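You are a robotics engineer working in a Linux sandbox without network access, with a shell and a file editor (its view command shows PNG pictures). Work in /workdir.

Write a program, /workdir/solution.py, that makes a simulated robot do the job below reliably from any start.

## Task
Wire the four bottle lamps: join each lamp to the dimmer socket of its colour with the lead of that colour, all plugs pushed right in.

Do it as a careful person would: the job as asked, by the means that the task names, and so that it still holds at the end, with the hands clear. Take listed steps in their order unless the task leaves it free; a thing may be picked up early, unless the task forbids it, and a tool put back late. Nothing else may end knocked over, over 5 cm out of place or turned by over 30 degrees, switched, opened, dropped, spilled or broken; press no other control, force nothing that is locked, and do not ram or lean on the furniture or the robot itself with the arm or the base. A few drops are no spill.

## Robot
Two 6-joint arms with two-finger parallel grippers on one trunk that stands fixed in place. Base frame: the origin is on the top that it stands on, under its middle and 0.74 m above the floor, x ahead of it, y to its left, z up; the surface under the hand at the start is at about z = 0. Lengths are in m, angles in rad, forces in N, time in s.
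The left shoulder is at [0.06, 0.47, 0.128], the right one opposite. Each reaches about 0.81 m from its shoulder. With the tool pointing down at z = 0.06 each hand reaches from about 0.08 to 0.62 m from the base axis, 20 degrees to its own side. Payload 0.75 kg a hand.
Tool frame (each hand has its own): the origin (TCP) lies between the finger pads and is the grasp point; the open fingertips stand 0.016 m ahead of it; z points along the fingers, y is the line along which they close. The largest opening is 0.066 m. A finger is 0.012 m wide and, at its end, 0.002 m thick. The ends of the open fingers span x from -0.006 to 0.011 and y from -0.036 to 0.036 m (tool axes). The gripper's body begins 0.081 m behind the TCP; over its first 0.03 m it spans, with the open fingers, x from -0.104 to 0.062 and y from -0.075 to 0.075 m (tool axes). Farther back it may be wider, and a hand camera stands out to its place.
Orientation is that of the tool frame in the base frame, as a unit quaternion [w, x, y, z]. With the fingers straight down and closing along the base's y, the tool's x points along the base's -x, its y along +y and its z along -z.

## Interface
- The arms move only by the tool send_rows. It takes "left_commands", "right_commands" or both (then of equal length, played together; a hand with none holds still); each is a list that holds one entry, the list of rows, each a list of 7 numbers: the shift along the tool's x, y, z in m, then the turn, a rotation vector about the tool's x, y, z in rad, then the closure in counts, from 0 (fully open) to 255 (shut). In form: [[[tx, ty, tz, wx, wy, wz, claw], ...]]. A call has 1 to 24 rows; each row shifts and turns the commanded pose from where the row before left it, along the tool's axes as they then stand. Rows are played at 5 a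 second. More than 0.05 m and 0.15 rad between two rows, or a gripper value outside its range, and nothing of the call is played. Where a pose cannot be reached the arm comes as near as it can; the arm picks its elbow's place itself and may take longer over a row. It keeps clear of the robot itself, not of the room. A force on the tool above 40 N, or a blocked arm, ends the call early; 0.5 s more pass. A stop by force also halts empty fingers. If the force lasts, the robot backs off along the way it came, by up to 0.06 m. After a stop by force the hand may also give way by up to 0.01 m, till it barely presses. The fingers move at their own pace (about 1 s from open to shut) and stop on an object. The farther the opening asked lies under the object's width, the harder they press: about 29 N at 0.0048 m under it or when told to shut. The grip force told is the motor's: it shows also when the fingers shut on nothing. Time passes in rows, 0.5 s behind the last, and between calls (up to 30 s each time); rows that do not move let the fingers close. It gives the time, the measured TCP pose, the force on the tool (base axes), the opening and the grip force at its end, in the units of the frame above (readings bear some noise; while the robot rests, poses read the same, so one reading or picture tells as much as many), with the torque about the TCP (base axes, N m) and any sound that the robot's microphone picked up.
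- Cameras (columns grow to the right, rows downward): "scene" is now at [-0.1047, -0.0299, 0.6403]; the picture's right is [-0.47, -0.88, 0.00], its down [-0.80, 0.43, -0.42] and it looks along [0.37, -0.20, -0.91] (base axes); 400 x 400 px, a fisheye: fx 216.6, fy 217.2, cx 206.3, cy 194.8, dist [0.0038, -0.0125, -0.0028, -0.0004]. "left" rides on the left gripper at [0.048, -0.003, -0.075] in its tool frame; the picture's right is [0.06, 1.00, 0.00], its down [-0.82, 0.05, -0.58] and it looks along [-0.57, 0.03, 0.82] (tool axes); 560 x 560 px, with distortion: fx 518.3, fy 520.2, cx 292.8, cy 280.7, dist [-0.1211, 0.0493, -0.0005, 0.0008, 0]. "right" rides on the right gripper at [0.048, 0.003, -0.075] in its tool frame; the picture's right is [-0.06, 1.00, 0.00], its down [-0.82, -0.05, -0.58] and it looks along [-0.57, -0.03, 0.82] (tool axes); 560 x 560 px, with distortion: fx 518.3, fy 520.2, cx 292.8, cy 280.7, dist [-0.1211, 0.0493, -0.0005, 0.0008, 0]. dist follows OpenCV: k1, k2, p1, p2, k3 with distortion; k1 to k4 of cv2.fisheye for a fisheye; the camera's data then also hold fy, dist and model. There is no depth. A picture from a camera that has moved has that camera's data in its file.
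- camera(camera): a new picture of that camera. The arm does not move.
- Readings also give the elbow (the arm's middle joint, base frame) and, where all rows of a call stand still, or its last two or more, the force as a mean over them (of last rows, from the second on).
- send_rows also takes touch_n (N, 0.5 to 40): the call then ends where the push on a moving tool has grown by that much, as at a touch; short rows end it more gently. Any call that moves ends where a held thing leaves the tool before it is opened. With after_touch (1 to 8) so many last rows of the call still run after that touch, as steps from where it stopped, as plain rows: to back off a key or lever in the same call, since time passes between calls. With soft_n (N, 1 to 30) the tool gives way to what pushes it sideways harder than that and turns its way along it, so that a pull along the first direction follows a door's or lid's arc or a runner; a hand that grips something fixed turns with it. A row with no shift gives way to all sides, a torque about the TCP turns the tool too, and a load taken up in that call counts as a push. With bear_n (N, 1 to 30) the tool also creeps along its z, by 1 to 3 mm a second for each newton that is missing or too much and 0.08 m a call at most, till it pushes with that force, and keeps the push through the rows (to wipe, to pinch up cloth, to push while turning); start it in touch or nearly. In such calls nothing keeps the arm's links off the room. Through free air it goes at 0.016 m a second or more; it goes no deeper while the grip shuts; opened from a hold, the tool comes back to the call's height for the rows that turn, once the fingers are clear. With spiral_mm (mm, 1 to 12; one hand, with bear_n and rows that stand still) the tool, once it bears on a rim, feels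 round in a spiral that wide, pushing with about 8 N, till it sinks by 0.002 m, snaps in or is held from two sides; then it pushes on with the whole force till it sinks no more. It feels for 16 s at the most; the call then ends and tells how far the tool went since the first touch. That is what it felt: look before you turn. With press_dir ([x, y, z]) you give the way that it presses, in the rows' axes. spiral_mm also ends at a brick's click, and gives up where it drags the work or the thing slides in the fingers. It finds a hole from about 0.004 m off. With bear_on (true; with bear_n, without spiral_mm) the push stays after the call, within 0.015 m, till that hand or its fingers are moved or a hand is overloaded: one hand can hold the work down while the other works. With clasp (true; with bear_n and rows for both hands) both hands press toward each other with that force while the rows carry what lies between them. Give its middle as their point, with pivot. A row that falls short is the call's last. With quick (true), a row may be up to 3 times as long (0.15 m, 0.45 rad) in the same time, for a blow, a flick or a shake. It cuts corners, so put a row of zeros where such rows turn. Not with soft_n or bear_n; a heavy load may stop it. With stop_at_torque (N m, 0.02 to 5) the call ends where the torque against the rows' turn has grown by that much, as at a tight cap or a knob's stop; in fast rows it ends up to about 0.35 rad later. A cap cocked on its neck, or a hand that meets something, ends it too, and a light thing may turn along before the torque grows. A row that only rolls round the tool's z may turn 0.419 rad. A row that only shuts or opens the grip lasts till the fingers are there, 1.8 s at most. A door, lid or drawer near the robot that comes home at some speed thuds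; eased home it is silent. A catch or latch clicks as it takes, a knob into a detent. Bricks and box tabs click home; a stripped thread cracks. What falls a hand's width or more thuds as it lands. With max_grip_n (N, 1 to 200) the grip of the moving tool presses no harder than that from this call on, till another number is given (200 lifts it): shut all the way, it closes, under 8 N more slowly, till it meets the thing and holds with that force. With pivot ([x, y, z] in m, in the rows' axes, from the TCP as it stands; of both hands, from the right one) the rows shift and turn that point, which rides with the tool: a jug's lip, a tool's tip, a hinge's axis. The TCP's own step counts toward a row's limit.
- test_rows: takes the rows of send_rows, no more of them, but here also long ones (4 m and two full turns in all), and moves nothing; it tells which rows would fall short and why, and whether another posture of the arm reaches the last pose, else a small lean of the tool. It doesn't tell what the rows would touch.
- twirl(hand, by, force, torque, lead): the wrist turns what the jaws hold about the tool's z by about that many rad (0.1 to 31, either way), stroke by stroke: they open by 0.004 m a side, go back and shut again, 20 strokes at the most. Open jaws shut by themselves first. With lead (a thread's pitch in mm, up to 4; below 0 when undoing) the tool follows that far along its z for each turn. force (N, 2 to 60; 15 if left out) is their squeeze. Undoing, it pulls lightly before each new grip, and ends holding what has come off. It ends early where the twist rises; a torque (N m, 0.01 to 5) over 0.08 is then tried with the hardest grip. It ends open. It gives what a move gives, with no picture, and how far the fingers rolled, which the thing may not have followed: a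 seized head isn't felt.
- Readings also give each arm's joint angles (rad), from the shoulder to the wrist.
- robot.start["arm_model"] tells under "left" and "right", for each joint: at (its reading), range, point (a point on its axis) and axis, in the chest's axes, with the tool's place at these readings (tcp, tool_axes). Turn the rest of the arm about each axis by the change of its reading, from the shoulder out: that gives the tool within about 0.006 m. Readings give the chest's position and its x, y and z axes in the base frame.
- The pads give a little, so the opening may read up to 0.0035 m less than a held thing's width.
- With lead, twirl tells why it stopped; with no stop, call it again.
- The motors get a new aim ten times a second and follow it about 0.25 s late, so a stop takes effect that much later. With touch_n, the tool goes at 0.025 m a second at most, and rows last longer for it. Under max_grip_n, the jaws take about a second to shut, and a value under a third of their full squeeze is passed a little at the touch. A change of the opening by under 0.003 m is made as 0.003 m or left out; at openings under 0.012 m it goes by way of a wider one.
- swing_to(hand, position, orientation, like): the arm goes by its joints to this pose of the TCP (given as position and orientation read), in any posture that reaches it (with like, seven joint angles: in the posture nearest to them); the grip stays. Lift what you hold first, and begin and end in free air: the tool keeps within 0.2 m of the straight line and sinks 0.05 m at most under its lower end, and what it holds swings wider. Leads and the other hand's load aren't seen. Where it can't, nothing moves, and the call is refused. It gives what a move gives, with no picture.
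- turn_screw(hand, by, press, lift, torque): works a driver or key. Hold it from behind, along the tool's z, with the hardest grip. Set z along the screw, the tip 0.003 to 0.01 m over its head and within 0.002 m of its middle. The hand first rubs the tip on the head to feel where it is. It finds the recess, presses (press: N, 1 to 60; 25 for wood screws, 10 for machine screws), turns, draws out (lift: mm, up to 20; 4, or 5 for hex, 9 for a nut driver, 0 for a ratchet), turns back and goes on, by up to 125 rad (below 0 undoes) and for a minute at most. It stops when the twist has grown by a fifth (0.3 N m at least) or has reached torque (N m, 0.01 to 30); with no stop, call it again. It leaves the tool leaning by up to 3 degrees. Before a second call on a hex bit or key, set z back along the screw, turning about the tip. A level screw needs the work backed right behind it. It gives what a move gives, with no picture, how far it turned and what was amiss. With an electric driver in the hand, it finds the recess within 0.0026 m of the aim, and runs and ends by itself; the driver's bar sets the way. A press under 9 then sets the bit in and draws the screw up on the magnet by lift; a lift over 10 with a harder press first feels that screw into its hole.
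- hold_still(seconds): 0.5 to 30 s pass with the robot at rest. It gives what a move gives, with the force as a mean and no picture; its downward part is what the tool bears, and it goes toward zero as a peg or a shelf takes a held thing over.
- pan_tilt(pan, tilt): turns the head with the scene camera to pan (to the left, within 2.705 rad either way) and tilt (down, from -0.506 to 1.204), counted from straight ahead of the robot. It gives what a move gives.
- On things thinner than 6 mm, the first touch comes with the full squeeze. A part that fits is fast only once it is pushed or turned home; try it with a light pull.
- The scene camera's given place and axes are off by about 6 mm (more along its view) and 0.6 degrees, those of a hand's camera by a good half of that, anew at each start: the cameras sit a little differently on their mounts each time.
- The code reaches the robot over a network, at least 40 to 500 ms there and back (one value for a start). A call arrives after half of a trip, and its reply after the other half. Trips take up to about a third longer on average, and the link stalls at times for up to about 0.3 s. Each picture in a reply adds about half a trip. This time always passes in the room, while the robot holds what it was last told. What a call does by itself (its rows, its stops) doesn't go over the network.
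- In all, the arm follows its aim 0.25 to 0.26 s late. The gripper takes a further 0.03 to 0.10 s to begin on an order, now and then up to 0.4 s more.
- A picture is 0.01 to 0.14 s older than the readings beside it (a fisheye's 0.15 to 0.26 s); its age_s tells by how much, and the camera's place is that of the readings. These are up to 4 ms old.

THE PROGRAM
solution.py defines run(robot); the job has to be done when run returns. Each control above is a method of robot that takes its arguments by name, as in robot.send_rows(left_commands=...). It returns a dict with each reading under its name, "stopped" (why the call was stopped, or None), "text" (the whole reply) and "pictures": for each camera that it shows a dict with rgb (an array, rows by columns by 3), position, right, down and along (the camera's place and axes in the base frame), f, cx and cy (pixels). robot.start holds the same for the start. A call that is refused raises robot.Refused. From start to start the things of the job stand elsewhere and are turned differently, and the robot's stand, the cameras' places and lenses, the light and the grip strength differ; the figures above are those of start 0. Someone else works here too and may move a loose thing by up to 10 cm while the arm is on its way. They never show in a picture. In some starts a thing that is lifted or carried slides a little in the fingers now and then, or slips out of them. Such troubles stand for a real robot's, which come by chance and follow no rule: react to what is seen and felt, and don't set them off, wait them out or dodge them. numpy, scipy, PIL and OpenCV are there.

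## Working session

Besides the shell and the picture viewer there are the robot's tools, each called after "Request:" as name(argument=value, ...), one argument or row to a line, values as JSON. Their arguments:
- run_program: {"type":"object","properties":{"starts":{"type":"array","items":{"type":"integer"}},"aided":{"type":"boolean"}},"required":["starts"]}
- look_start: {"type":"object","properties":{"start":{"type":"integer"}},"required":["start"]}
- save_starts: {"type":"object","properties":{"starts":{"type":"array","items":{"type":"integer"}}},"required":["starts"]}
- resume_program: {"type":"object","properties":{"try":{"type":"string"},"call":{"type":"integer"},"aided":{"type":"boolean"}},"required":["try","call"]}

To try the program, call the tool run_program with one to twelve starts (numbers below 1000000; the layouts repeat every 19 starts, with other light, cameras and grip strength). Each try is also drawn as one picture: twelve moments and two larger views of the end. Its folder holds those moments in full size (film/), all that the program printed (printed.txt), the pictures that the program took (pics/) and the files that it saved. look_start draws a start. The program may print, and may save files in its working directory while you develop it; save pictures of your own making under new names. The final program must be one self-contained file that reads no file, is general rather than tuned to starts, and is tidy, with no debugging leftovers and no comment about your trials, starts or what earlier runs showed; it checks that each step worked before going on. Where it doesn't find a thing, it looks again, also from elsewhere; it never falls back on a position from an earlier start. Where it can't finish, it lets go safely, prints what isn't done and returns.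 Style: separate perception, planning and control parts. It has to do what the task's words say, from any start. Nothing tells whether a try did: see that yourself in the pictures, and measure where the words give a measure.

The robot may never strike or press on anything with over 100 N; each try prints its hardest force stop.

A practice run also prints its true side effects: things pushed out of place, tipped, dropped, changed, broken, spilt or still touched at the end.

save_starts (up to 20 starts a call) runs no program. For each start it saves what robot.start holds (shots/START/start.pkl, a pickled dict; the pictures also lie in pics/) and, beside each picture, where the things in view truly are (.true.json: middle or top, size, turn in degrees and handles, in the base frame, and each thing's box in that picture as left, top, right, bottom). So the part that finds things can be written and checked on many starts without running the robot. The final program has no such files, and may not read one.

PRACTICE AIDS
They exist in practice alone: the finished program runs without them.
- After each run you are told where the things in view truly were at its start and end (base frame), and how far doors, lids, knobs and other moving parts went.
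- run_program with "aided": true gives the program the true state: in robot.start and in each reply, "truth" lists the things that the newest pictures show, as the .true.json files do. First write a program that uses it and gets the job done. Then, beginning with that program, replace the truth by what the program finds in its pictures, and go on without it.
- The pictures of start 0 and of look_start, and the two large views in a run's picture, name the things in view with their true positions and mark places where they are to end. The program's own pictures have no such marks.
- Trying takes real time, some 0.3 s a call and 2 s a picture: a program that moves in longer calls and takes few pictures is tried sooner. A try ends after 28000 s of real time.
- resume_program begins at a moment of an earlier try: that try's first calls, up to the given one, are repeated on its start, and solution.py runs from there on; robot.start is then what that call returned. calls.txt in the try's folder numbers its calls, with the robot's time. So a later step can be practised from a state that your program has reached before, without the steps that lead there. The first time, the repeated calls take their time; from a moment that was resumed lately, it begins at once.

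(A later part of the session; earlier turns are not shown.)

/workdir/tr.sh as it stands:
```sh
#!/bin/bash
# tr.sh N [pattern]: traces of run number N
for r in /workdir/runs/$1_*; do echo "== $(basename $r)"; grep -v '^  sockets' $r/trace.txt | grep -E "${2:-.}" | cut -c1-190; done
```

Request:
run_program(
  starts=[31001,31002,31003,31004,31005,31006,31007,31008,31009,31010,31011,31012],
)

```text
start 31001: the program ran to its end; ended at 694 s after 566 calls; force stops 0; side effects: none; picture: runs/026_start31001/film.png
truly, at the start (base frame, m): pink lead middle [0.274, 0.065, 0.003]; yellow lead middle [0.254, -0.124, 0.003]; blue lead middle [0.28, -0.29, 0.003]; blue plug middle [0.384, -0.335, 0.006], turned -88.0 degrees; green lead middle [0.337, -0.431, 0.003]; green plug middle [0.444, -0.393, 0.006], turned -95.0 degrees; green plug middle [0.435, -0.489, 0.006], turned -95.0 degrees; coin sorter leaflet middle [0.584, 0.39, 0.133], turned -90.0 degrees; sorter base middle [0.315, 0.39, 0.051], turned -90.0 degrees; green coin tube middle [0.208, 0.498, 0.035], turned 90.0 degrees; purple coin tube middle [0.208, 0.444, 0.035], turned 90.0 degrees; pink coin tube middle [0.208, 0.39, 0.035], turned 90.0 degrees; tube holder middle [0.208, 0.39, 0.007], turned -90.0 degrees; blue coin tube middle [0.208, 0.336, 0.035], turned 90.0 degrees; yellow coin tube middle [0.208, 0.282, 0.035], turned 90.0 degrees; bottle-top hopper middle [0.235, 0.175, 0.028], turned 90.0 degrees
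truly, at the end (base frame, m): pink lead middle [0.315, -0.088, 0.02]; pink plug middle [0.407, -0.192, 0.032], turned -90.0 degrees; yellow lead middle [0.305, -0.12, 0.015]; yellow plug middle [0.406, -0.075, 0.032], turned -90.0 degrees; yellow plug middle [0.407, -0.156, 0.032], turned -90.0 degrees; blue lead middle [0.305, -0.308, 0.016]; blue plug middle [0.406, -0.265, 0.032], turned -88.0 degrees; blue plug middle [0.407, -0.345, 0.033], turned -91.0 degrees; green lead middle [0.315, -0.332, 0.019]; green plug middle [0.407, -0.228, 0.032], turned -90.0 degrees; coin sorter leaflet middle [0.584, 0.39, 0.133], turned -90.0 degrees; sorter base middle [0.315, 0.39, 0.051], turned -90.0 degrees; green coin tube middle [0.208, 0.498, 0.035], turned 90.0 degrees; purple coin tube middle [0.208, 0.444, 0.035], turned 90.0 degrees; pink coin tube middle [0.208, 0.39, 0.035], turned 90.0 degrees; tube holder middle [0.208, 0.39, 0.007], turned -90.0 degrees
All four lamps are wired to the dimmer.

start 31002: the program ran to its end; ended at 769 s after 617 calls; force stops 0; side effects: none; picture: runs/026_start31002/film.png
truly, at the start (base frame, m): pink lead middle [0.245, 0.032, 0.003]; yellow lead middle [0.244, -0.109, 0.004]; blue lead middle [0.245, -0.106, 0.005]; blue plug middle [0.327, -0.185, 0.006], turned -114.0 degrees; green lead middle [0.216, -0.282, 0.003]; green plug middle [0.325, -0.252, 0.006], turned -99.0 degrees; green plug middle [0.31, -0.346, 0.006], turned -99.0 degrees; sorter base middle [0.315, 0.44, 0.051], turned -90.0 degrees; coin sorter leaflet middle [0.584, 0.44, 0.133], turned -90.0 degrees; pink coin tube middle [0.208, 0.44, 0.035], turned 90.0 degrees; purple coin tube middle [0.208, 0.494, 0.035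], turned 90.0 degrees; green coin tube middle [0.208, 0.548, 0.035], turned 90.0 degrees; blue coin tube middle [0.208, 0.386, 0.035], turned 90.0 degrees; tube holder middle [0.208, 0.44, 0.007], turned -90.0 degrees; yellow coin tube middle [0.208, 0.332, 0.035], turned 90.0 degrees; bottle-top hopper middle [0.235, 0.225, 0.028], turned 90.0 degrees
truly, at the end (base frame, m): pink lead middle [0.315, -0.039, 0.019]; pink plug middle [0.407, -0.142, 0.032], turned -90.0 degrees; yellow lead middle [0.305, -0.058, 0.017]; yellow plug middle [0.406, -0.025, 0.032], turned -90.0 degrees; yellow plug middle [0.407, -0.106, 0.033], turned -90.0 degrees; blue lead middle [0.305, -0.249, 0.017]; blue plug middle [0.407, -0.214, 0.032], turned -91.0 degrees; blue plug middle [0.406, -0.295, 0.032], turned -91.0 degrees; green lead middle [0.315, -0.282, 0.02]; green plug middle [0.407, -0.178, 0.032], turned -90.0 degrees; green plug middle [0.407, -0.385, 0.033], turned -91.0 degrees; sorter base middle [0.315, 0.44, 0.051], turned -90.0 degrees; coin sorter leaflet middle [0.584, 0.44, 0.133], turned -90.0 degrees; pink coin tube middle [0.208, 0.44, 0.035], turned 90.0 degrees; purple coin tube middle [0.208, 0.494, 0.035], turned 90.0 degrees; green coin tube middle [0.208, 0.548, 0.035], turned 90.0 degrees
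setback: the grip on the yellow lead is 0.8 mm wide
setback: the grip on the yellow lead is 0.6 mm wide
All four lamps are wired to the dimmer.

start 31003: the program ran to its end; ended at 714 s after 556 calls; force stops 0; side effects: none; picture: runs/026_start31003/film.png
truly, at the start (base frame, m): pink lead middle [0.167, -0.109, 0.005]; yellow lead middle [0.276, -0.072, 0.003]; blue lead middle [0.202, -0.213, 0.004]; blue plug middle [0.311, -0.213, 0.006], turned -118.0 degrees; blue plug middle [0.278, -0.304, 0.006], turned -114.0 degrees; green lead middle [0.256, -0.411, 0.003]; green plug middle [0.354, -0.353, 0.006], turned -84.0 degrees; green plug middle [0.363, -0.448, 0.006], turned -84.0 degrees; sorter base middle [0.315, 0.39, 0.051], turned -90.0 degrees; coin sorter leaflet middle [0.584, 0.39, 0.133], turned -90.0 degrees; green coin tube middle [0.208, 0.498, 0.035], turned 90.0 degrees; purple coin tube middle [0.208, 0.444, 0.035], turned 90.0 degrees; pink coin tube middle [0.208, 0.39, 0.035], turned 90.0 degrees; tube holder middle [0.208, 0.39, 0.007], turned -90.0 degrees; blue coin tube middle [0.208, 0.336, 0.035], turned 90.0 degrees; yellow coin tube middle [0.208, 0.282, 0.035], turned 90.0 degrees
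truly, at the end (base frame, m): pink lead middle [0.325, -0.111, 0.022]; pink plug middle [0.407, -0.192, 0.032], turned -90.0 degrees; yellow lead middle [0.305, -0.114, 0.016]; yellow plug middle [0.407, -0.156, 0.032], turned -90.0 degrees; blue lead middle [0.319, -0.265, 0.017]; blue plug middle [0.406, -0.264, 0.032], turned -91.0 degrees; blue plug middle [0.407, -0.345, 0.032], turned -90.0 degrees; green lead middle [0.315, -0.331, 0.02]; green plug middle [0.407, -0.228, 0.033], turned -90.0 degrees; sorter base middle [0.315, 0.39, 0.051], turned -90.0 degrees; coin sorter leaflet middle [0.584, 0.39, 0.133], turned -90.0 degrees; green coin tube middle [0.208, 0.498, 0.035], turned 90.0 degrees; purple coin tube middle [0.208, 0.444, 0.035], turned 90.0 degrees; pink coin tube middle [0.208, 0.39, 0.035], turned 90.0 degrees; tube holder middle [0.208, 0.39, 0.007], turned -90.0 degrees; blue coin tube middle [0.208, 0.336, 0.035], turned 90.0 degrees
setback: the grip on the pink lead is 10.6 mm wide
All four lamps are wired to the dimmer.

start 31004: the program ran to its end; ended at 506 s after 438 calls; force stops 0; side effects: none; picture: runs/026_start31004/film.png
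truly, at the start (base frame, m): pink lead middle [0.269, -0.005, 0.003]; yellow lead middle [0.204, -0.255, 0.004]; yellow plug middle [0.301, -0.187, 0.006], turned -76.0 degrees; yellow plug middle [0.307, -0.271, 0.006], turned -68.0 degrees; blue lead middle [0.255, -0.259, 0.003]; blue plug middle [0.366, -0.237, 0.006], turned -107.0 degrees; blue plug middle [0.341, -0.338, 0.006], turned -106.0 degrees; green lead middle [0.239, -0.506, 0.003]; green plug middle [0.307, -0.414, 0.006], turned -62.0 degrees; green plug middle [0.352, -0.499, 0.006], turned -62.0 degrees; sorter base middle [0.315, 0.39, 0.051], turned -90.0 degrees; coin sorter leaflet middle [0.584, 0.39, 0.133], turned -90.0 degrees; green coin tube middle [0.208, 0.498, 0.035], turned 90.0 degrees; purple coin tube middle [0.208, 0.444, 0.035], turned 90.0 degrees; pink coin tube middle [0.208, 0.39, 0.035], turned 90.0 degrees; tube holder middle [0.208, 0.39, 0.007], turned -90.0 degrees
truly, at the end (base frame, m): pink lead middle [0.315, -0.089, 0.019]; pink plug middle [0.407, -0.192, 0.032], turned -90.0 degrees; yellow lead middle [0.305, -0.115, 0.015]; yellow plug middle [0.407, -0.075, 0.032], turned -90.0 degrees; yellow plug middle [0.407, -0.156, 0.032], turned -90.0 degrees; blue lead middle [0.305, -0.305, 0.017]; blue plug middle [0.407, -0.264, 0.032], turned -90.0 degrees; blue plug middle [0.407, -0.345, 0.032], turned -90.0 degrees; green lead middle [0.314, -0.33, 0.022]; green plug middle [0.407, -0.228, 0.032], turned -90.0 degrees; sorter base middle [0.315, 0.39, 0.051], turned -90.0 degrees; coin sorter leaflet middle [0.584, 0.39, 0.133], turned -90.0 degrees; green coin tube middle [0.208, 0.498, 0.035], turned 90.0 degrees; purple coin tube middle [0.208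, 0.444, 0.035], turned 90.0 degrees; pink coin tube middle [0.208, 0.39, 0.035], turned 90.0 degrees; tube holder middle [0.208, 0.39, 0.007], turned -90.0 degrees
All four lamps are wired to the dimmer.

start 31005: the program ran to its end; ended at 640 s after 548 calls; force stops 0; side effects: none; picture: runs/026_start31005/film.png
truly, at the start (base frame, m): pink lead middle [0.287, -0.025, 0.003]; yellow lead middle [0.199, -0.185, 0.003]; yellow plug middle [0.282, -0.262, 0.006], turned -108.0 degrees; blue lead middle [0.275, -0.369, 0.003]; blue plug middle [0.379, -0.323, 0.006], turned -91.0 degrees; blue plug middle [0.378, -0.419, 0.006], turned -91.0 degrees; green lead middle [0.249, -0.317, 0.004]; green plug middle [0.359, -0.279, 0.006], turned -98.0 degrees; green plug middle [0.346, -0.374, 0.006], turned -98.0 degrees; sorter base middle [0.315, 0.39, 0.051], turned -90.0 degrees; coin sorter leaflet middle [0.584, 0.39, 0.133], turned -90.0 degrees; green coin tube middle [0.208, 0.498, 0.035], turned 90.0 degrees; purple coin tube middle [0.208, 0.444, 0.035], turned 90.0 degrees; pink coin tube middle [0.208, 0.39, 0.035], turned 90.0 degrees; tube holder middle [0.208, 0.39, 0.007], turned -90.0 degrees; blue coin tube middle [0.208, 0.336, 0.035], turned 90.0 degrees
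truly, at the end (base frame, m): pink lead middle [0.315, -0.088, 0.02]; pink plug middle [0.407, -0.192, 0.032], turned -90.0 degrees; yellow lead middle [0.305, -0.113, 0.015]; yellow plug middle [0.407, -0.075, 0.032], turned -90.0 degrees; yellow plug middle [0.407, -0.156, 0.032], turned -91.0 degrees; blue lead middle [0.306, -0.31, 0.016]; blue plug middle [0.407, -0.263, 0.033], turned -91.0 degrees; blue plug middle [0.407, -0.345, 0.032], turned -89.0 degrees; green lead middle [0.315, -0.332, 0.019]; green plug middle [0.407, -0.228, 0.033], turned -90.0 degrees; sorter base middle [0.315, 0.39, 0.051], turned -90.0 degrees; coin sorter leaflet middle [0.584, 0.39, 0.133], turned -90.0 degrees; green coin tube middle [0.208, 0.498, 0.035], turned 90.0 degrees; purple coin tube middle [0.208, 0.444, 0.035], turned 90.0 degrees; pink coin tube middle [0.208, 0.39, 0.035], turned 90.0 degrees; tube holder middle [0.208, 0.39, 0.007], turned -90.0 degrees
setback: a pose is out of the arm's reach
All four lamps are wired to the dimmer.

start 31006: the program ran to its end; ended at 701 s after 515 calls; force stops 0; side effects: none; picture: runs/026_start31006/film.png
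truly, at the start (base frame, m): pink lead middle [0.232, -0.04, 0.003]; yellow lead middle [0.263, -0.192, 0.003]; yellow plug middle [0.376, -0.192, 0.006], turned -115.0 degrees; yellow plug middle [0.337, -0.28, 0.006], turned -113.0 degrees; blue lead middle [0.194, -0.277, 0.004]; blue plug middle [0.293, -0.216, 0.006], turned -83.0 degrees; blue plug middle [0.3, -0.321, 0.006], turned -88.0 degrees; green lead middle [0.27, -0.492, 0.003]; green plug middle [0.347, -0.408, 0.006], turned -68.0 degrees; green plug middle [0.384, -0.497, 0.006], turned -68.0 degrees; coin sorter leaflet middle [0.584, 0.39, 0.133], turned -90.0 degrees; sorter base middle [0.315, 0.39, 0.051], turned -90.0 degrees; green coin tube middle [0.208, 0.498, 0.035], turned 90.0 degrees; purple coin tube middle [0.208, 0.444, 0.035], turned 90.0 degrees; pink coin tube middle [0.208, 0.39, 0.035], turned 90.0 degrees; tube holder middle [0.208, 0.39, 0.007], turned -90.0 degrees
truly, at the end (base frame, m): pink lead middle [0.315, -0.087, 0.018]; pink plug middle [0.407, -0.192, 0.032], turned -91.0 degrees; yellow lead middle [0.306, -0.12, 0.017]; yellow plug middle [0.407, -0.075, 0.032], turned -90.0 degrees; yellow plug middle [0.407, -0.156, 0.033], turned -90.0 degrees; blue lead middle [0.305, -0.309, 0.017]; blue plug middle [0.407, -0.264, 0.033], turned -90.0 degrees; blue plug middle [0.407, -0.345, 0.033], turned -91.0 degrees; green lead middle [0.315, -0.33, 0.02]; green plug middle [0.407, -0.228, 0.032], turned -90.0 degrees; coin sorter leaflet middle [0.584, 0.39, 0.133], turned -90.0 degrees; sorter base middle [0.315, 0.39, 0.051], turned -90.0 degrees; green coin tube middle [0.208, 0.498, 0.035], turned 90.0 degrees; purple coin tube middle [0.208, 0.444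, 0.035], turned 90.0 degrees; pink coin tube middle [0.208, 0.39, 0.035], turned 90.0 degrees; tube holder middle [0.208, 0.39, 0.007], turned -90.0 degrees
All four lamps are wired to the dimmer.

start 31007: the program ran to its end; ended at 588 s after 527 calls; force stops 0; side effects: none; picture: runs/026_start31007/film.png
truly, at the start (base frame, m): pink lead middle [0.297, 0.12, 0.003]; yellow lead middle [0.269, -0.099, 0.003]; blue lead middle [0.221, -0.325, 0.003]; blue plug middle [0.335, -0.326, 0.006], turned -65.0 degrees; green lead middle [0.266, -0.457, 0.003]; green plug middle [0.376, -0.429, 0.006], turned -101.0 degrees; green plug middle [0.358, -0.523, 0.006], turned -101.0 degrees; coin sorter leaflet middle [0.584, 0.39, 0.133], turned -90.0 degrees; sorter base middle [0.315, 0.39, 0.051], turned -90.0 degrees; green coin tube middle [0.208, 0.498, 0.035], turned 90.0 degrees; purple coin tube middle [0.208, 0.444, 0.035], turned 90.0 degrees; pink coin tube middle [0.208, 0.39, 0.035], turned 90.0 degrees; tube holder middle [0.208, 0.39, 0.007], turned -90.0 degrees; blue coin tube middle [0.208, 0.336, 0.035], turned 90.0 degrees; yellow coin tube middle [0.208, 0.282, 0.035], turned 90.0 degrees; bottle-top hopper middle [0.216, 0.187, 0.028], turned 83.0 degrees
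truly, at the end (base frame, m): pink lead middle [0.315, -0.088, 0.021]; pink plug middle [0.406, -0.192, 0.033], turned -91.0 degrees; yellow lead middle [0.305, -0.116, 0.016]; yellow plug middle [0.407, -0.075, 0.032], turned -90.0 degrees; yellow plug middle [0.406, -0.156, 0.032], turned -90.0 degrees; blue lead middle [0.305, -0.298, 0.017]; blue plug middle [0.406, -0.264, 0.032], turned -90.0 degrees; blue plug middle [0.406, -0.345, 0.033], turned -91.0 degrees; green lead middle [0.314, -0.331, 0.018]; green plug middle [0.407, -0.228, 0.032], turned -89.0 degrees; coin sorter leaflet middle [0.584, 0.39, 0.133], turned -90.0 degrees; sorter base middle [0.315, 0.39, 0.051], turned -90.0 degrees; green coin tube middle [0.208, 0.498, 0.035], turned 90.0 degrees; purple coin tube middle [0.208, 0.444, 0.035], turned 90.0 degrees; pink coin tube middle [0.208, 0.39, 0.035], turned 90.0 degrees; tube holder middle [0.208, 0.39, 0.007], turned -90.0 degrees
All four lamps are wired to the dimmer.

start 31008: the program ran to its end; ended at 615 s after 494 calls; force stops 0; side effects: none; picture: runs/026_start31008/film.png
truly, at the start (base frame, m): pink lead middle [0.188, -0.016, 0.003]; yellow lead middle [0.223, -0.23, 0.004]; yellow plug middle [0.322, -0.27, 0.006], turned -75.0 degrees; blue lead middle [0.189, -0.156, 0.003]; green lead middle [0.262, -0.385, 0.003]; green plug middle [0.362, -0.331, 0.006], turned -87.0 degrees; green plug middle [0.367, -0.426, 0.006], turned -87.0 degrees; sorter base middle [0.315, 0.39, 0.051], turned -90.0 degrees; coin sorter leaflet middle [0.584, 0.39, 0.133], turned -90.0 degrees; green coin tube middle [0.208, 0.498, 0.035], turned 90.0 degrees; purple coin tube middle [0.208, 0.444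, 0.035], turned 90.0 degrees; pink coin tube middle [0.208, 0.39, 0.035], turned 90.0 degrees; tube holder middle [0.208, 0.39, 0.007], turned -90.0 degrees; blue coin tube middle [0.208, 0.336, 0.035], turned 90.0 degrees; yellow coin tube middle [0.208, 0.282, 0.035], turned 90.0 degrees; bottle-top hopper middle [0.235, 0.175, 0.028], turned 90.0 degrees
truly, at the end (base frame, m): pink lead middle [0.315, -0.088, 0.022]; pink plug middle [0.407, -0.192, 0.032], turned -90.0 degrees; yellow lead middle [0.305, -0.116, 0.016]; yellow plug middle [0.407, -0.075, 0.032], turned -90.0 degrees; yellow plug middle [0.407, -0.156, 0.032], turned -90.0 degrees; blue lead middle [0.305, -0.305, 0.018]; blue plug middle [0.407, -0.264, 0.033], turned -90.0 degrees; blue plug middle [0.407, -0.345, 0.033], turned -90.0 degrees; green lead middle [0.315, -0.33, 0.017]; green plug middle [0.407, -0.228, 0.032], turned -90.0 degrees; green plug middle [0.407, -0.434, 0.033], turned -91.0 degrees; sorter base middle [0.315, 0.39, 0.051], turned -90.0 degrees; coin sorter leaflet middle [0.584, 0.39, 0.133], turned -90.0 degrees; green coin tube middle [0.208, 0.498, 0.035], turned 90.0 degrees; purple coin tube middle [0.208, 0.444, 0.035], turned 90.0 degrees; pink coin tube middle [0.208, 0.39, 0.035], turned 90.0 degrees
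All four lamps are wired to the dimmer.

start 31009: the program ran to its end; ended at 485 s after 408 calls; force stops 0; side effects: none; picture: runs/026_start31009/film.png
truly, at the start (base frame, m): pink lead middle [0.168, -0.032, 0.003]; yellow lead middle [0.275, -0.045, 0.003]; blue lead middle [0.215, -0.235, 0.003]; blue plug middle [0.322, -0.273, 0.006], turned -84.0 degrees; green lead middle [0.237, -0.365, 0.003]; green plug middle [0.351, -0.357, 0.006], turned -111.0 degrees; green plug middle [0.316, -0.446, 0.006], turned -111.0 degrees; sorter base middle [0.315, 0.44, 0.051], turned -90.0 degrees; coin sorter leaflet middle [0.584, 0.44, 0.133], turned -90.0 degrees; pink coin tube middle [0.208, 0.44, 0.035], turned 90.0 degrees; purple coin tube middle [0.208, 0.494, 0.035], turned 90.0 degrees; green coin tube middle [0.208, 0.548, 0.035], turned 90.0 degrees; blue coin tube middle [0.208, 0.386, 0.035], turned 90.0 degrees; tube holder middle [0.208, 0.44, 0.007], turned -90.0 degrees; yellow coin tube middle [0.208, 0.332, 0.035], turned 90.0 degrees; bottle-top hopper middle [0.235, 0.225, 0.028], turned 90.0 degrees
truly, at the end (base frame, m): pink lead middle [0.315, -0.04, 0.02]; pink plug middle [0.407, -0.142, 0.032], turned -90.0 degrees; yellow lead middle [0.305, -0.065, 0.016]; yellow plug middle [0.407, -0.025, 0.032], turned -90.0 degrees; yellow plug middle [0.407, -0.106, 0.032], turned -90.0 degrees; blue lead middle [0.304, -0.254, 0.016]; blue plug middle [0.406, -0.214, 0.032], turned -90.0 degrees; blue plug middle [0.407, -0.295, 0.032], turned -90.0 degrees; green lead middle [0.314, -0.281, 0.021]; green plug middle [0.406, -0.178, 0.032], turned -90.0 degrees; sorter base middle [0.315, 0.44, 0.051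], turned -90.0 degrees; coin sorter leaflet middle [0.584, 0.44, 0.133], turned -90.0 degrees; pink coin tube middle [0.208, 0.44, 0.035], turned 90.0 degrees; purple coin tube middle [0.208, 0.494, 0.035], turned 90.0 degrees; green coin tube middle [0.208, 0.548, 0.035], turned 90.0 degrees; blue coin tube middle [0.208, 0.386, 0.035], turned 90.0 degrees
All four lamps are wired to the dimmer.

start 31010: the program ran to its end; ended at 644 s after 481 calls; force stops 0; side effects: none; picture: runs/026_start31010/film.png
truly, at the start (base frame, m): pink lead middle [0.239, 0.023, 0.003]; yellow lead middle [0.228, -0.211, 0.004]; yellow plug middle [0.32, -0.278, 0.006], turned -101.0 degrees; blue lead middle [0.233, -0.261, 0.003]; blue plug middle [0.339, -0.219, 0.006], turned -94.0 degrees; blue plug middle [0.333, -0.315, 0.006], turned -94.0 degrees; green lead middle [0.286, -0.513, 0.003]; green plug middle [0.374, -0.44, 0.006], turned -76.0 degrees; green plug middle [0.398, -0.533, 0.006], turned -76.0 degrees; sorter base middle [0.315, 0.39, 0.051], turned -90.0 degrees; coin sorter leaflet middle [0.584, 0.39, 0.133], turned -90.0 degrees; green coin tube middle [0.208, 0.498, 0.035], turned 90.0 degrees; purple coin tube middle [0.208, 0.444, 0.035], turned 90.0 degrees; pink coin tube middle [0.208, 0.39, 0.035], turned 90.0 degrees; tube holder middle [0.208, 0.39, 0.007], turned -90.0 degrees; blue coin tube middle [0.208, 0.336, 0.035], turned 90.0 degrees
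truly, at the end (base frame, m): pink lead middle [0.314, -0.087, 0.018]; pink plug middle [0.406, -0.192, 0.032], turned -91.0 degrees; yellow lead middle [0.313, -0.095, 0.018]; yellow plug middle [0.407, -0.075, 0.031], turned -91.0 degrees; yellow plug middle [0.406, -0.156, 0.033], turned -90.0 degrees; blue lead middle [0.305, -0.304, 0.016]; blue plug middle [0.407, -0.264, 0.032], turned -91.0 degrees; blue plug middle [0.407, -0.345, 0.032], turned -90.0 degrees; green lead middle [0.314, -0.33, 0.022]; green plug middle [0.406, -0.228, 0.033], turned -90.0 degrees; sorter base middle [0.315, 0.39, 0.051], turned -90.0 degrees; coin sorter leaflet middle [0.584, 0.39, 0.133], turned -90.0 degrees; green coin tube middle [0.208, 0.498, 0.035], turned 90.0 degrees; purple coin tube middle [0.208, 0.444, 0.035], turned 90.0 degrees; pink coin tube middle [0.208, 0.39, 0.035], turned 90.0 degrees; tube holder middle [0.208, 0.39, 0.007], turned -90.0 degrees
All four lamps are wired to the dimmer.

start 31011: the program ran to its end; ended at 588 s after 494 calls; force stops 0; side effects: none; picture: runs/026_start31011/film.png
truly, at the start (base frame, m): pink lead middle [0.185, -0.023, 0.003]; yellow lead middle [0.198, -0.143, 0.004]; yellow plug middle [0.283, -0.219, 0.006], turned -108.0 degrees; blue lead middle [0.27, -0.198, 0.003]; blue plug middle [0.37, -0.253, 0.006], turned -94.0 degrees; green lead middle [0.316, -0.359, 0.003]; green plug middle [0.428, -0.339, 0.006], turned -105.0 degrees; green plug middle [0.403, -0.432, 0.006], turned -105.0 degrees; sorter base middle [0.315, 0.44, 0.051], turned -90.0 degrees; coin sorter leaflet middle [0.584, 0.44, 0.133], turned -90.0 degrees; pink coin tube middle [0.208, 0.44, 0.035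], turned 90.0 degrees; purple coin tube middle [0.208, 0.494, 0.035], turned 90.0 degrees; green coin tube middle [0.208, 0.548, 0.035], turned 90.0 degrees; blue coin tube middle [0.208, 0.386, 0.035], turned 90.0 degrees; tube holder middle [0.208, 0.44, 0.007], turned -90.0 degrees; yellow coin tube middle [0.208, 0.332, 0.035], turned 90.0 degrees
truly, at the end (base frame, m): pink lead middle [0.315, -0.038, 0.02]; pink plug middle [0.407, -0.142, 0.031], turned -89.0 degrees; yellow lead middle [0.305, -0.066, 0.015]; yellow plug middle [0.407, -0.025, 0.032], turned -90.0 degrees; yellow plug middle [0.407, -0.106, 0.032], turned -90.0 degrees; blue lead middle [0.305, -0.252, 0.016]; blue plug middle [0.407, -0.214, 0.032], turned -91.0 degrees; blue plug middle [0.407, -0.295, 0.032], turned -91.0 degrees; green lead middle [0.314, -0.281, 0.021]; green plug middle [0.407, -0.178, 0.032], turned -90.0 degrees; sorter base middle [0.315, 0.44, 0.051], turned -90.0 degrees; coin sorter leaflet middle [0.584, 0.44, 0.133], turned -90.0 degrees; pink coin tube middle [0.208, 0.44, 0.035], turned 90.0 degrees; purple coin tube middle [0.208, 0.494, 0.035], turned 90.0 degrees; green coin tube middle [0.208, 0.548, 0.035], turned 90.0 degrees; blue coin tube middle [0.208, 0.386, 0.035], turned 90.0 degrees
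All four lamps are wired to the dimmer.

start 31012: the program ran to its end; ended at 664 s after 454 calls; force stops 0; side effects: none; picture: runs/026_start31012/film.png
truly, at the start (base frame, m): pink lead middle [0.209, -0.062, 0.003]; yellow lead middle [0.227, -0.205, 0.003]; yellow plug middle [0.339, -0.185, 0.006], turned -105.0 degrees; yellow plug middle [0.315, -0.278, 0.006], turned -105.0 degrees; blue lead middle [0.268, -0.4, 0.003]; blue plug middle [0.345, -0.323, 0.006], turned -73.0 degrees; blue plug middle [0.386, -0.41, 0.006], turned -71.0 degrees; green lead middle [0.259, -0.422, 0.004]; green plug middle [0.363, -0.364, 0.006], turned -83.0 degrees; green plug middle [0.36, -0.459, 0.006], turned -81.0 degrees; sorter base middle [0.315, 0.39, 0.051], turned -90.0 degrees; coin sorter leaflet middle [0.584, 0.39, 0.133], turned -90.0 degrees; green coin tube middle [0.208, 0.498, 0.035], turned 90.0 degrees; purple coin tube middle [0.208, 0.444, 0.035], turned 90.0 degrees; pink coin tube middle [0.208, 0.39, 0.035], turned 90.0 degrees; tube holder middle [0.208, 0.39, 0.007], turned -90.0 degrees
truly, at the end (base frame, m): pink lead middle [0.315, -0.089, 0.018]; pink plug middle [0.406, -0.192, 0.033], turned -91.0 degrees; yellow lead middle [0.305, -0.113, 0.016]; yellow plug middle [0.407, -0.075, 0.032], turned -90.0 degrees; yellow plug middle [0.407, -0.156, 0.032], turned -90.0 degrees; blue lead middle [0.305, -0.31, 0.016]; blue plug middle [0.407, -0.264, 0.032], turned -91.0 degrees; blue plug middle [0.406, -0.345, 0.033], turned -90.0 degrees; green lead middle [0.314, -0.33, 0.02]; green plug middle [0.407, -0.228, 0.032], turned -90.0 degrees; sorter base middle [0.315, 0.39, 0.051], turned -90.0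 degrees; coin sorter leaflet middle [0.584, 0.39, 0.133], turned -90.0 degrees; green coin tube middle [0.208, 0.498, 0.035], turned 90.0 degrees; purple coin tube middle [0.208, 0.444, 0.035], turned 90.0 degrees; pink coin tube middle [0.208, 0.39, 0.035], turned 90.0 degrees; tube holder middle [0.208, 0.39, 0.007], turned -90.0 degrees
All four lamps are wired to the dimmer.
```

```bash
cd /workdir && ./tr.sh 026 'setback|gave|FAIL|DRAW|None|NO STEP|not done|Error|ARM|sockets 8|sounds ..[(]'; grep -h -B4 -A1 "setback" runs/026_start3100[235]/trace.txt | cut -c1-200; python3 - <<'EOF'
import cv2,numpy as np,glob
ims=[]
for r in sorted(glob.glob('/workdir/runs/026_*')):
    f=sorted(glob.glob(r+'/pics/*right.png'))[-6:]
    ims.append(np.hstack([cv2.resize(cv2.imread(p),(160,160),interpolation=cv2.INTER_AREA) for p in f]))
cv2.imwrite('/tmp/ends.png',np.hstack([np.vstack(ims[:6]),np.vstack(ims[6:])]))
EOF
```

```text
== 026_start31001
[564] sockets 8 p:-0.2 y:-0.3 y:0.4 p:-0.6 g:-0.6 b:0.3 g:-0.2 b:-1.1 []
== 026_start31002
[320] setback: the grip on the yellow lead is 0.8 mm wide
[350] setback: the grip on the yellow lead is 0.6 mm wide
  NO STEP
[615] sockets 8 p:0.3 y:-0.5 p:-0.4 y:-0.9 g:-0.9 b:-0.8 g:-1.2 b:0.3 []
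== 026_start31003
[234] setback: the grip on the pink lead is 10.6 mm wide
[554] sockets 8 p:0.3 y:0.6 p:0.6 y:-0.5 g:-0.9 b:0.6 b:-0.6 g:-0.3 []
== 026_start31004
  [168] push FAIL roll 0 [-1.3  0.3 -0.3] -> [10.2  0.4  2. ] 4 7 10 16 22 25 23
[436] sockets 8 p:2.3 y:2.1 p:0.6 y:-0.3 g:-1.1 b:0.1 b:0.1 g:-0.5 []
== 026_start31005
[430] setback: a pose is out of the arm's reach
[546] sockets 8 p:1.8 y:0.6 p:0.1 y:0.3 g:-0.6 b:-0.4 b:0.1 g:-0.8 []
== 026_start31006
[513] sockets 8 p:0.8 y:-0.4 p:-0.4 y:-1.2 g:-1.2 b:-0.9 b:-0.9 g:-0.7 []
== 026_start31007
  [156] push FAIL roll 0 [-1.8 -0.2 -0.6] -> [14.6 -0.   2.6] 7 8 13 20 25 25 25
  [301] push FAIL roll 0 [-1.   0.3  0.9] -> [10.5 -0.3  1.4] 6 7 13 19 25 27 30
[525] sockets 8 p:0.8 p:-0.1 y:-0.1 y:-0.1 g:-0.1 b:0.9 b:-0.4 g:0.6 []
== 026_start31008
[492] sockets 8 p:-0.7 y:-0.1 p:0.6 y:-0.0 g:0.1 b:0.1 b:-0.2 g:-0.2 []
== 026_start31009
[406] sockets 8 p:-1.3 y:0.3 p:-0.3 y:-0.8 g:0.4 b:-0.3 b:-0.2 g:-0.5 []
== 026_start31010
  [158] push FAIL roll 0 [-2.   0.3 -0.1] -> [9.9 0.3 0.5] 5 8 11 13 15 20 19
[479] sockets 8 p:0.3 y:1.2 p:1.4 y:-0.7 g:-0.4 b:0.3 b:0.1 g:-1.2 []
== 026_start31011
[492] sockets 8 p:0.5 y:0.3 p:0.9 y:-0.6 g:0.7 b:-0.2 g:-0.7 b:-0.1 []
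== 026_start31012
[452] sockets 8 p:1.3 y:0.7 p:-0.1 y:0.0 g:-0.3 b:-0.6 b:-0.7 g:-1.1 []
  [292] push OK roll 24 [-2.8  0.6  0.1] -> [12.  -0.5  1. ] 4 7 11 16 16
[311] sockets 5 y:-1.8 g:-0.9 b:-0.8 g:-0.7 b:0.3 []
[311] ends pd(357,47,31) pl(309,129,31) yd(386,-133,49) under:
  STEP yellow dimmer MOVE run 0.16 open 18 tilt 15 flip 0 cost 0.00 turn 0 [0. 0.] [ 263.2 -154.9] -> [203.  -49.8]
[320] setback: the grip on the yellow lead is 0.8 mm wide
[342] sockets 5 y:-1.5 g:-1.4 b:-0.7 g:-1.1 b:0.6 []
[342] ends pd(358,47,31) pl(309,129,31) yd(385,-142,44) under: yd
  STEP yellow dimmer MOVE run 0.18 open 18 tilt 15 flip 1 cost 0.00 turn 0 [0. 0.] [ 260.7 -132.6] -> [234.5  13.9]
[350] setback: the grip on the yellow lead is 0.6 mm wide
[370] sockets 5 y:-1.0 g:-1.2 b:-0.4 g:-0.7 b:0.1 []
--
  [199] took w 2.3 f 33 fz -1 miss [-0.1 -1.8 -1.5]
[222] sockets 3 y:0.1 p:0.3 y:-0.5 []
[222] ends pl(295,-53,?) gl(359,-444,6) gd(349,-348,6) bl(274,-300,-34) bd(329,-239,-38) under: pl
  STEP pink lamp MOVE run 0.05 open 12 tilt 15 flip 0 cost 0.30 turn 0 [ 0.  -2.8] [258.  -80.7] -> [270.6 -26.9]
[234] setback: the grip on the pink lead is 10.6 mm wide
[255] sockets 3 y:0.1 p:0.6 y:-0.5 []
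--
[425] sockets 6 p:1.7 y:0.8 p:-0.4 y:-0.0 b:0.1 g:-0.8 []
[425] ends gd(325,-340,16) bd(372,-336,35) under: gd
  STEP blue dimmer plug run 0.00 open 22 tilt 47 flip 0 cost 0.52 turn 0 [-7. -2.] [ 372.5 -336.4]
  [430] refind [-0.7  1.5  0.7] dip 3
[430] setback: a pose is out of the arm's reach
[451] sockets 6 p:0.3 y:0.6 p:-0.1 y:-0.5 b:0.3 g:-0.8 []
```

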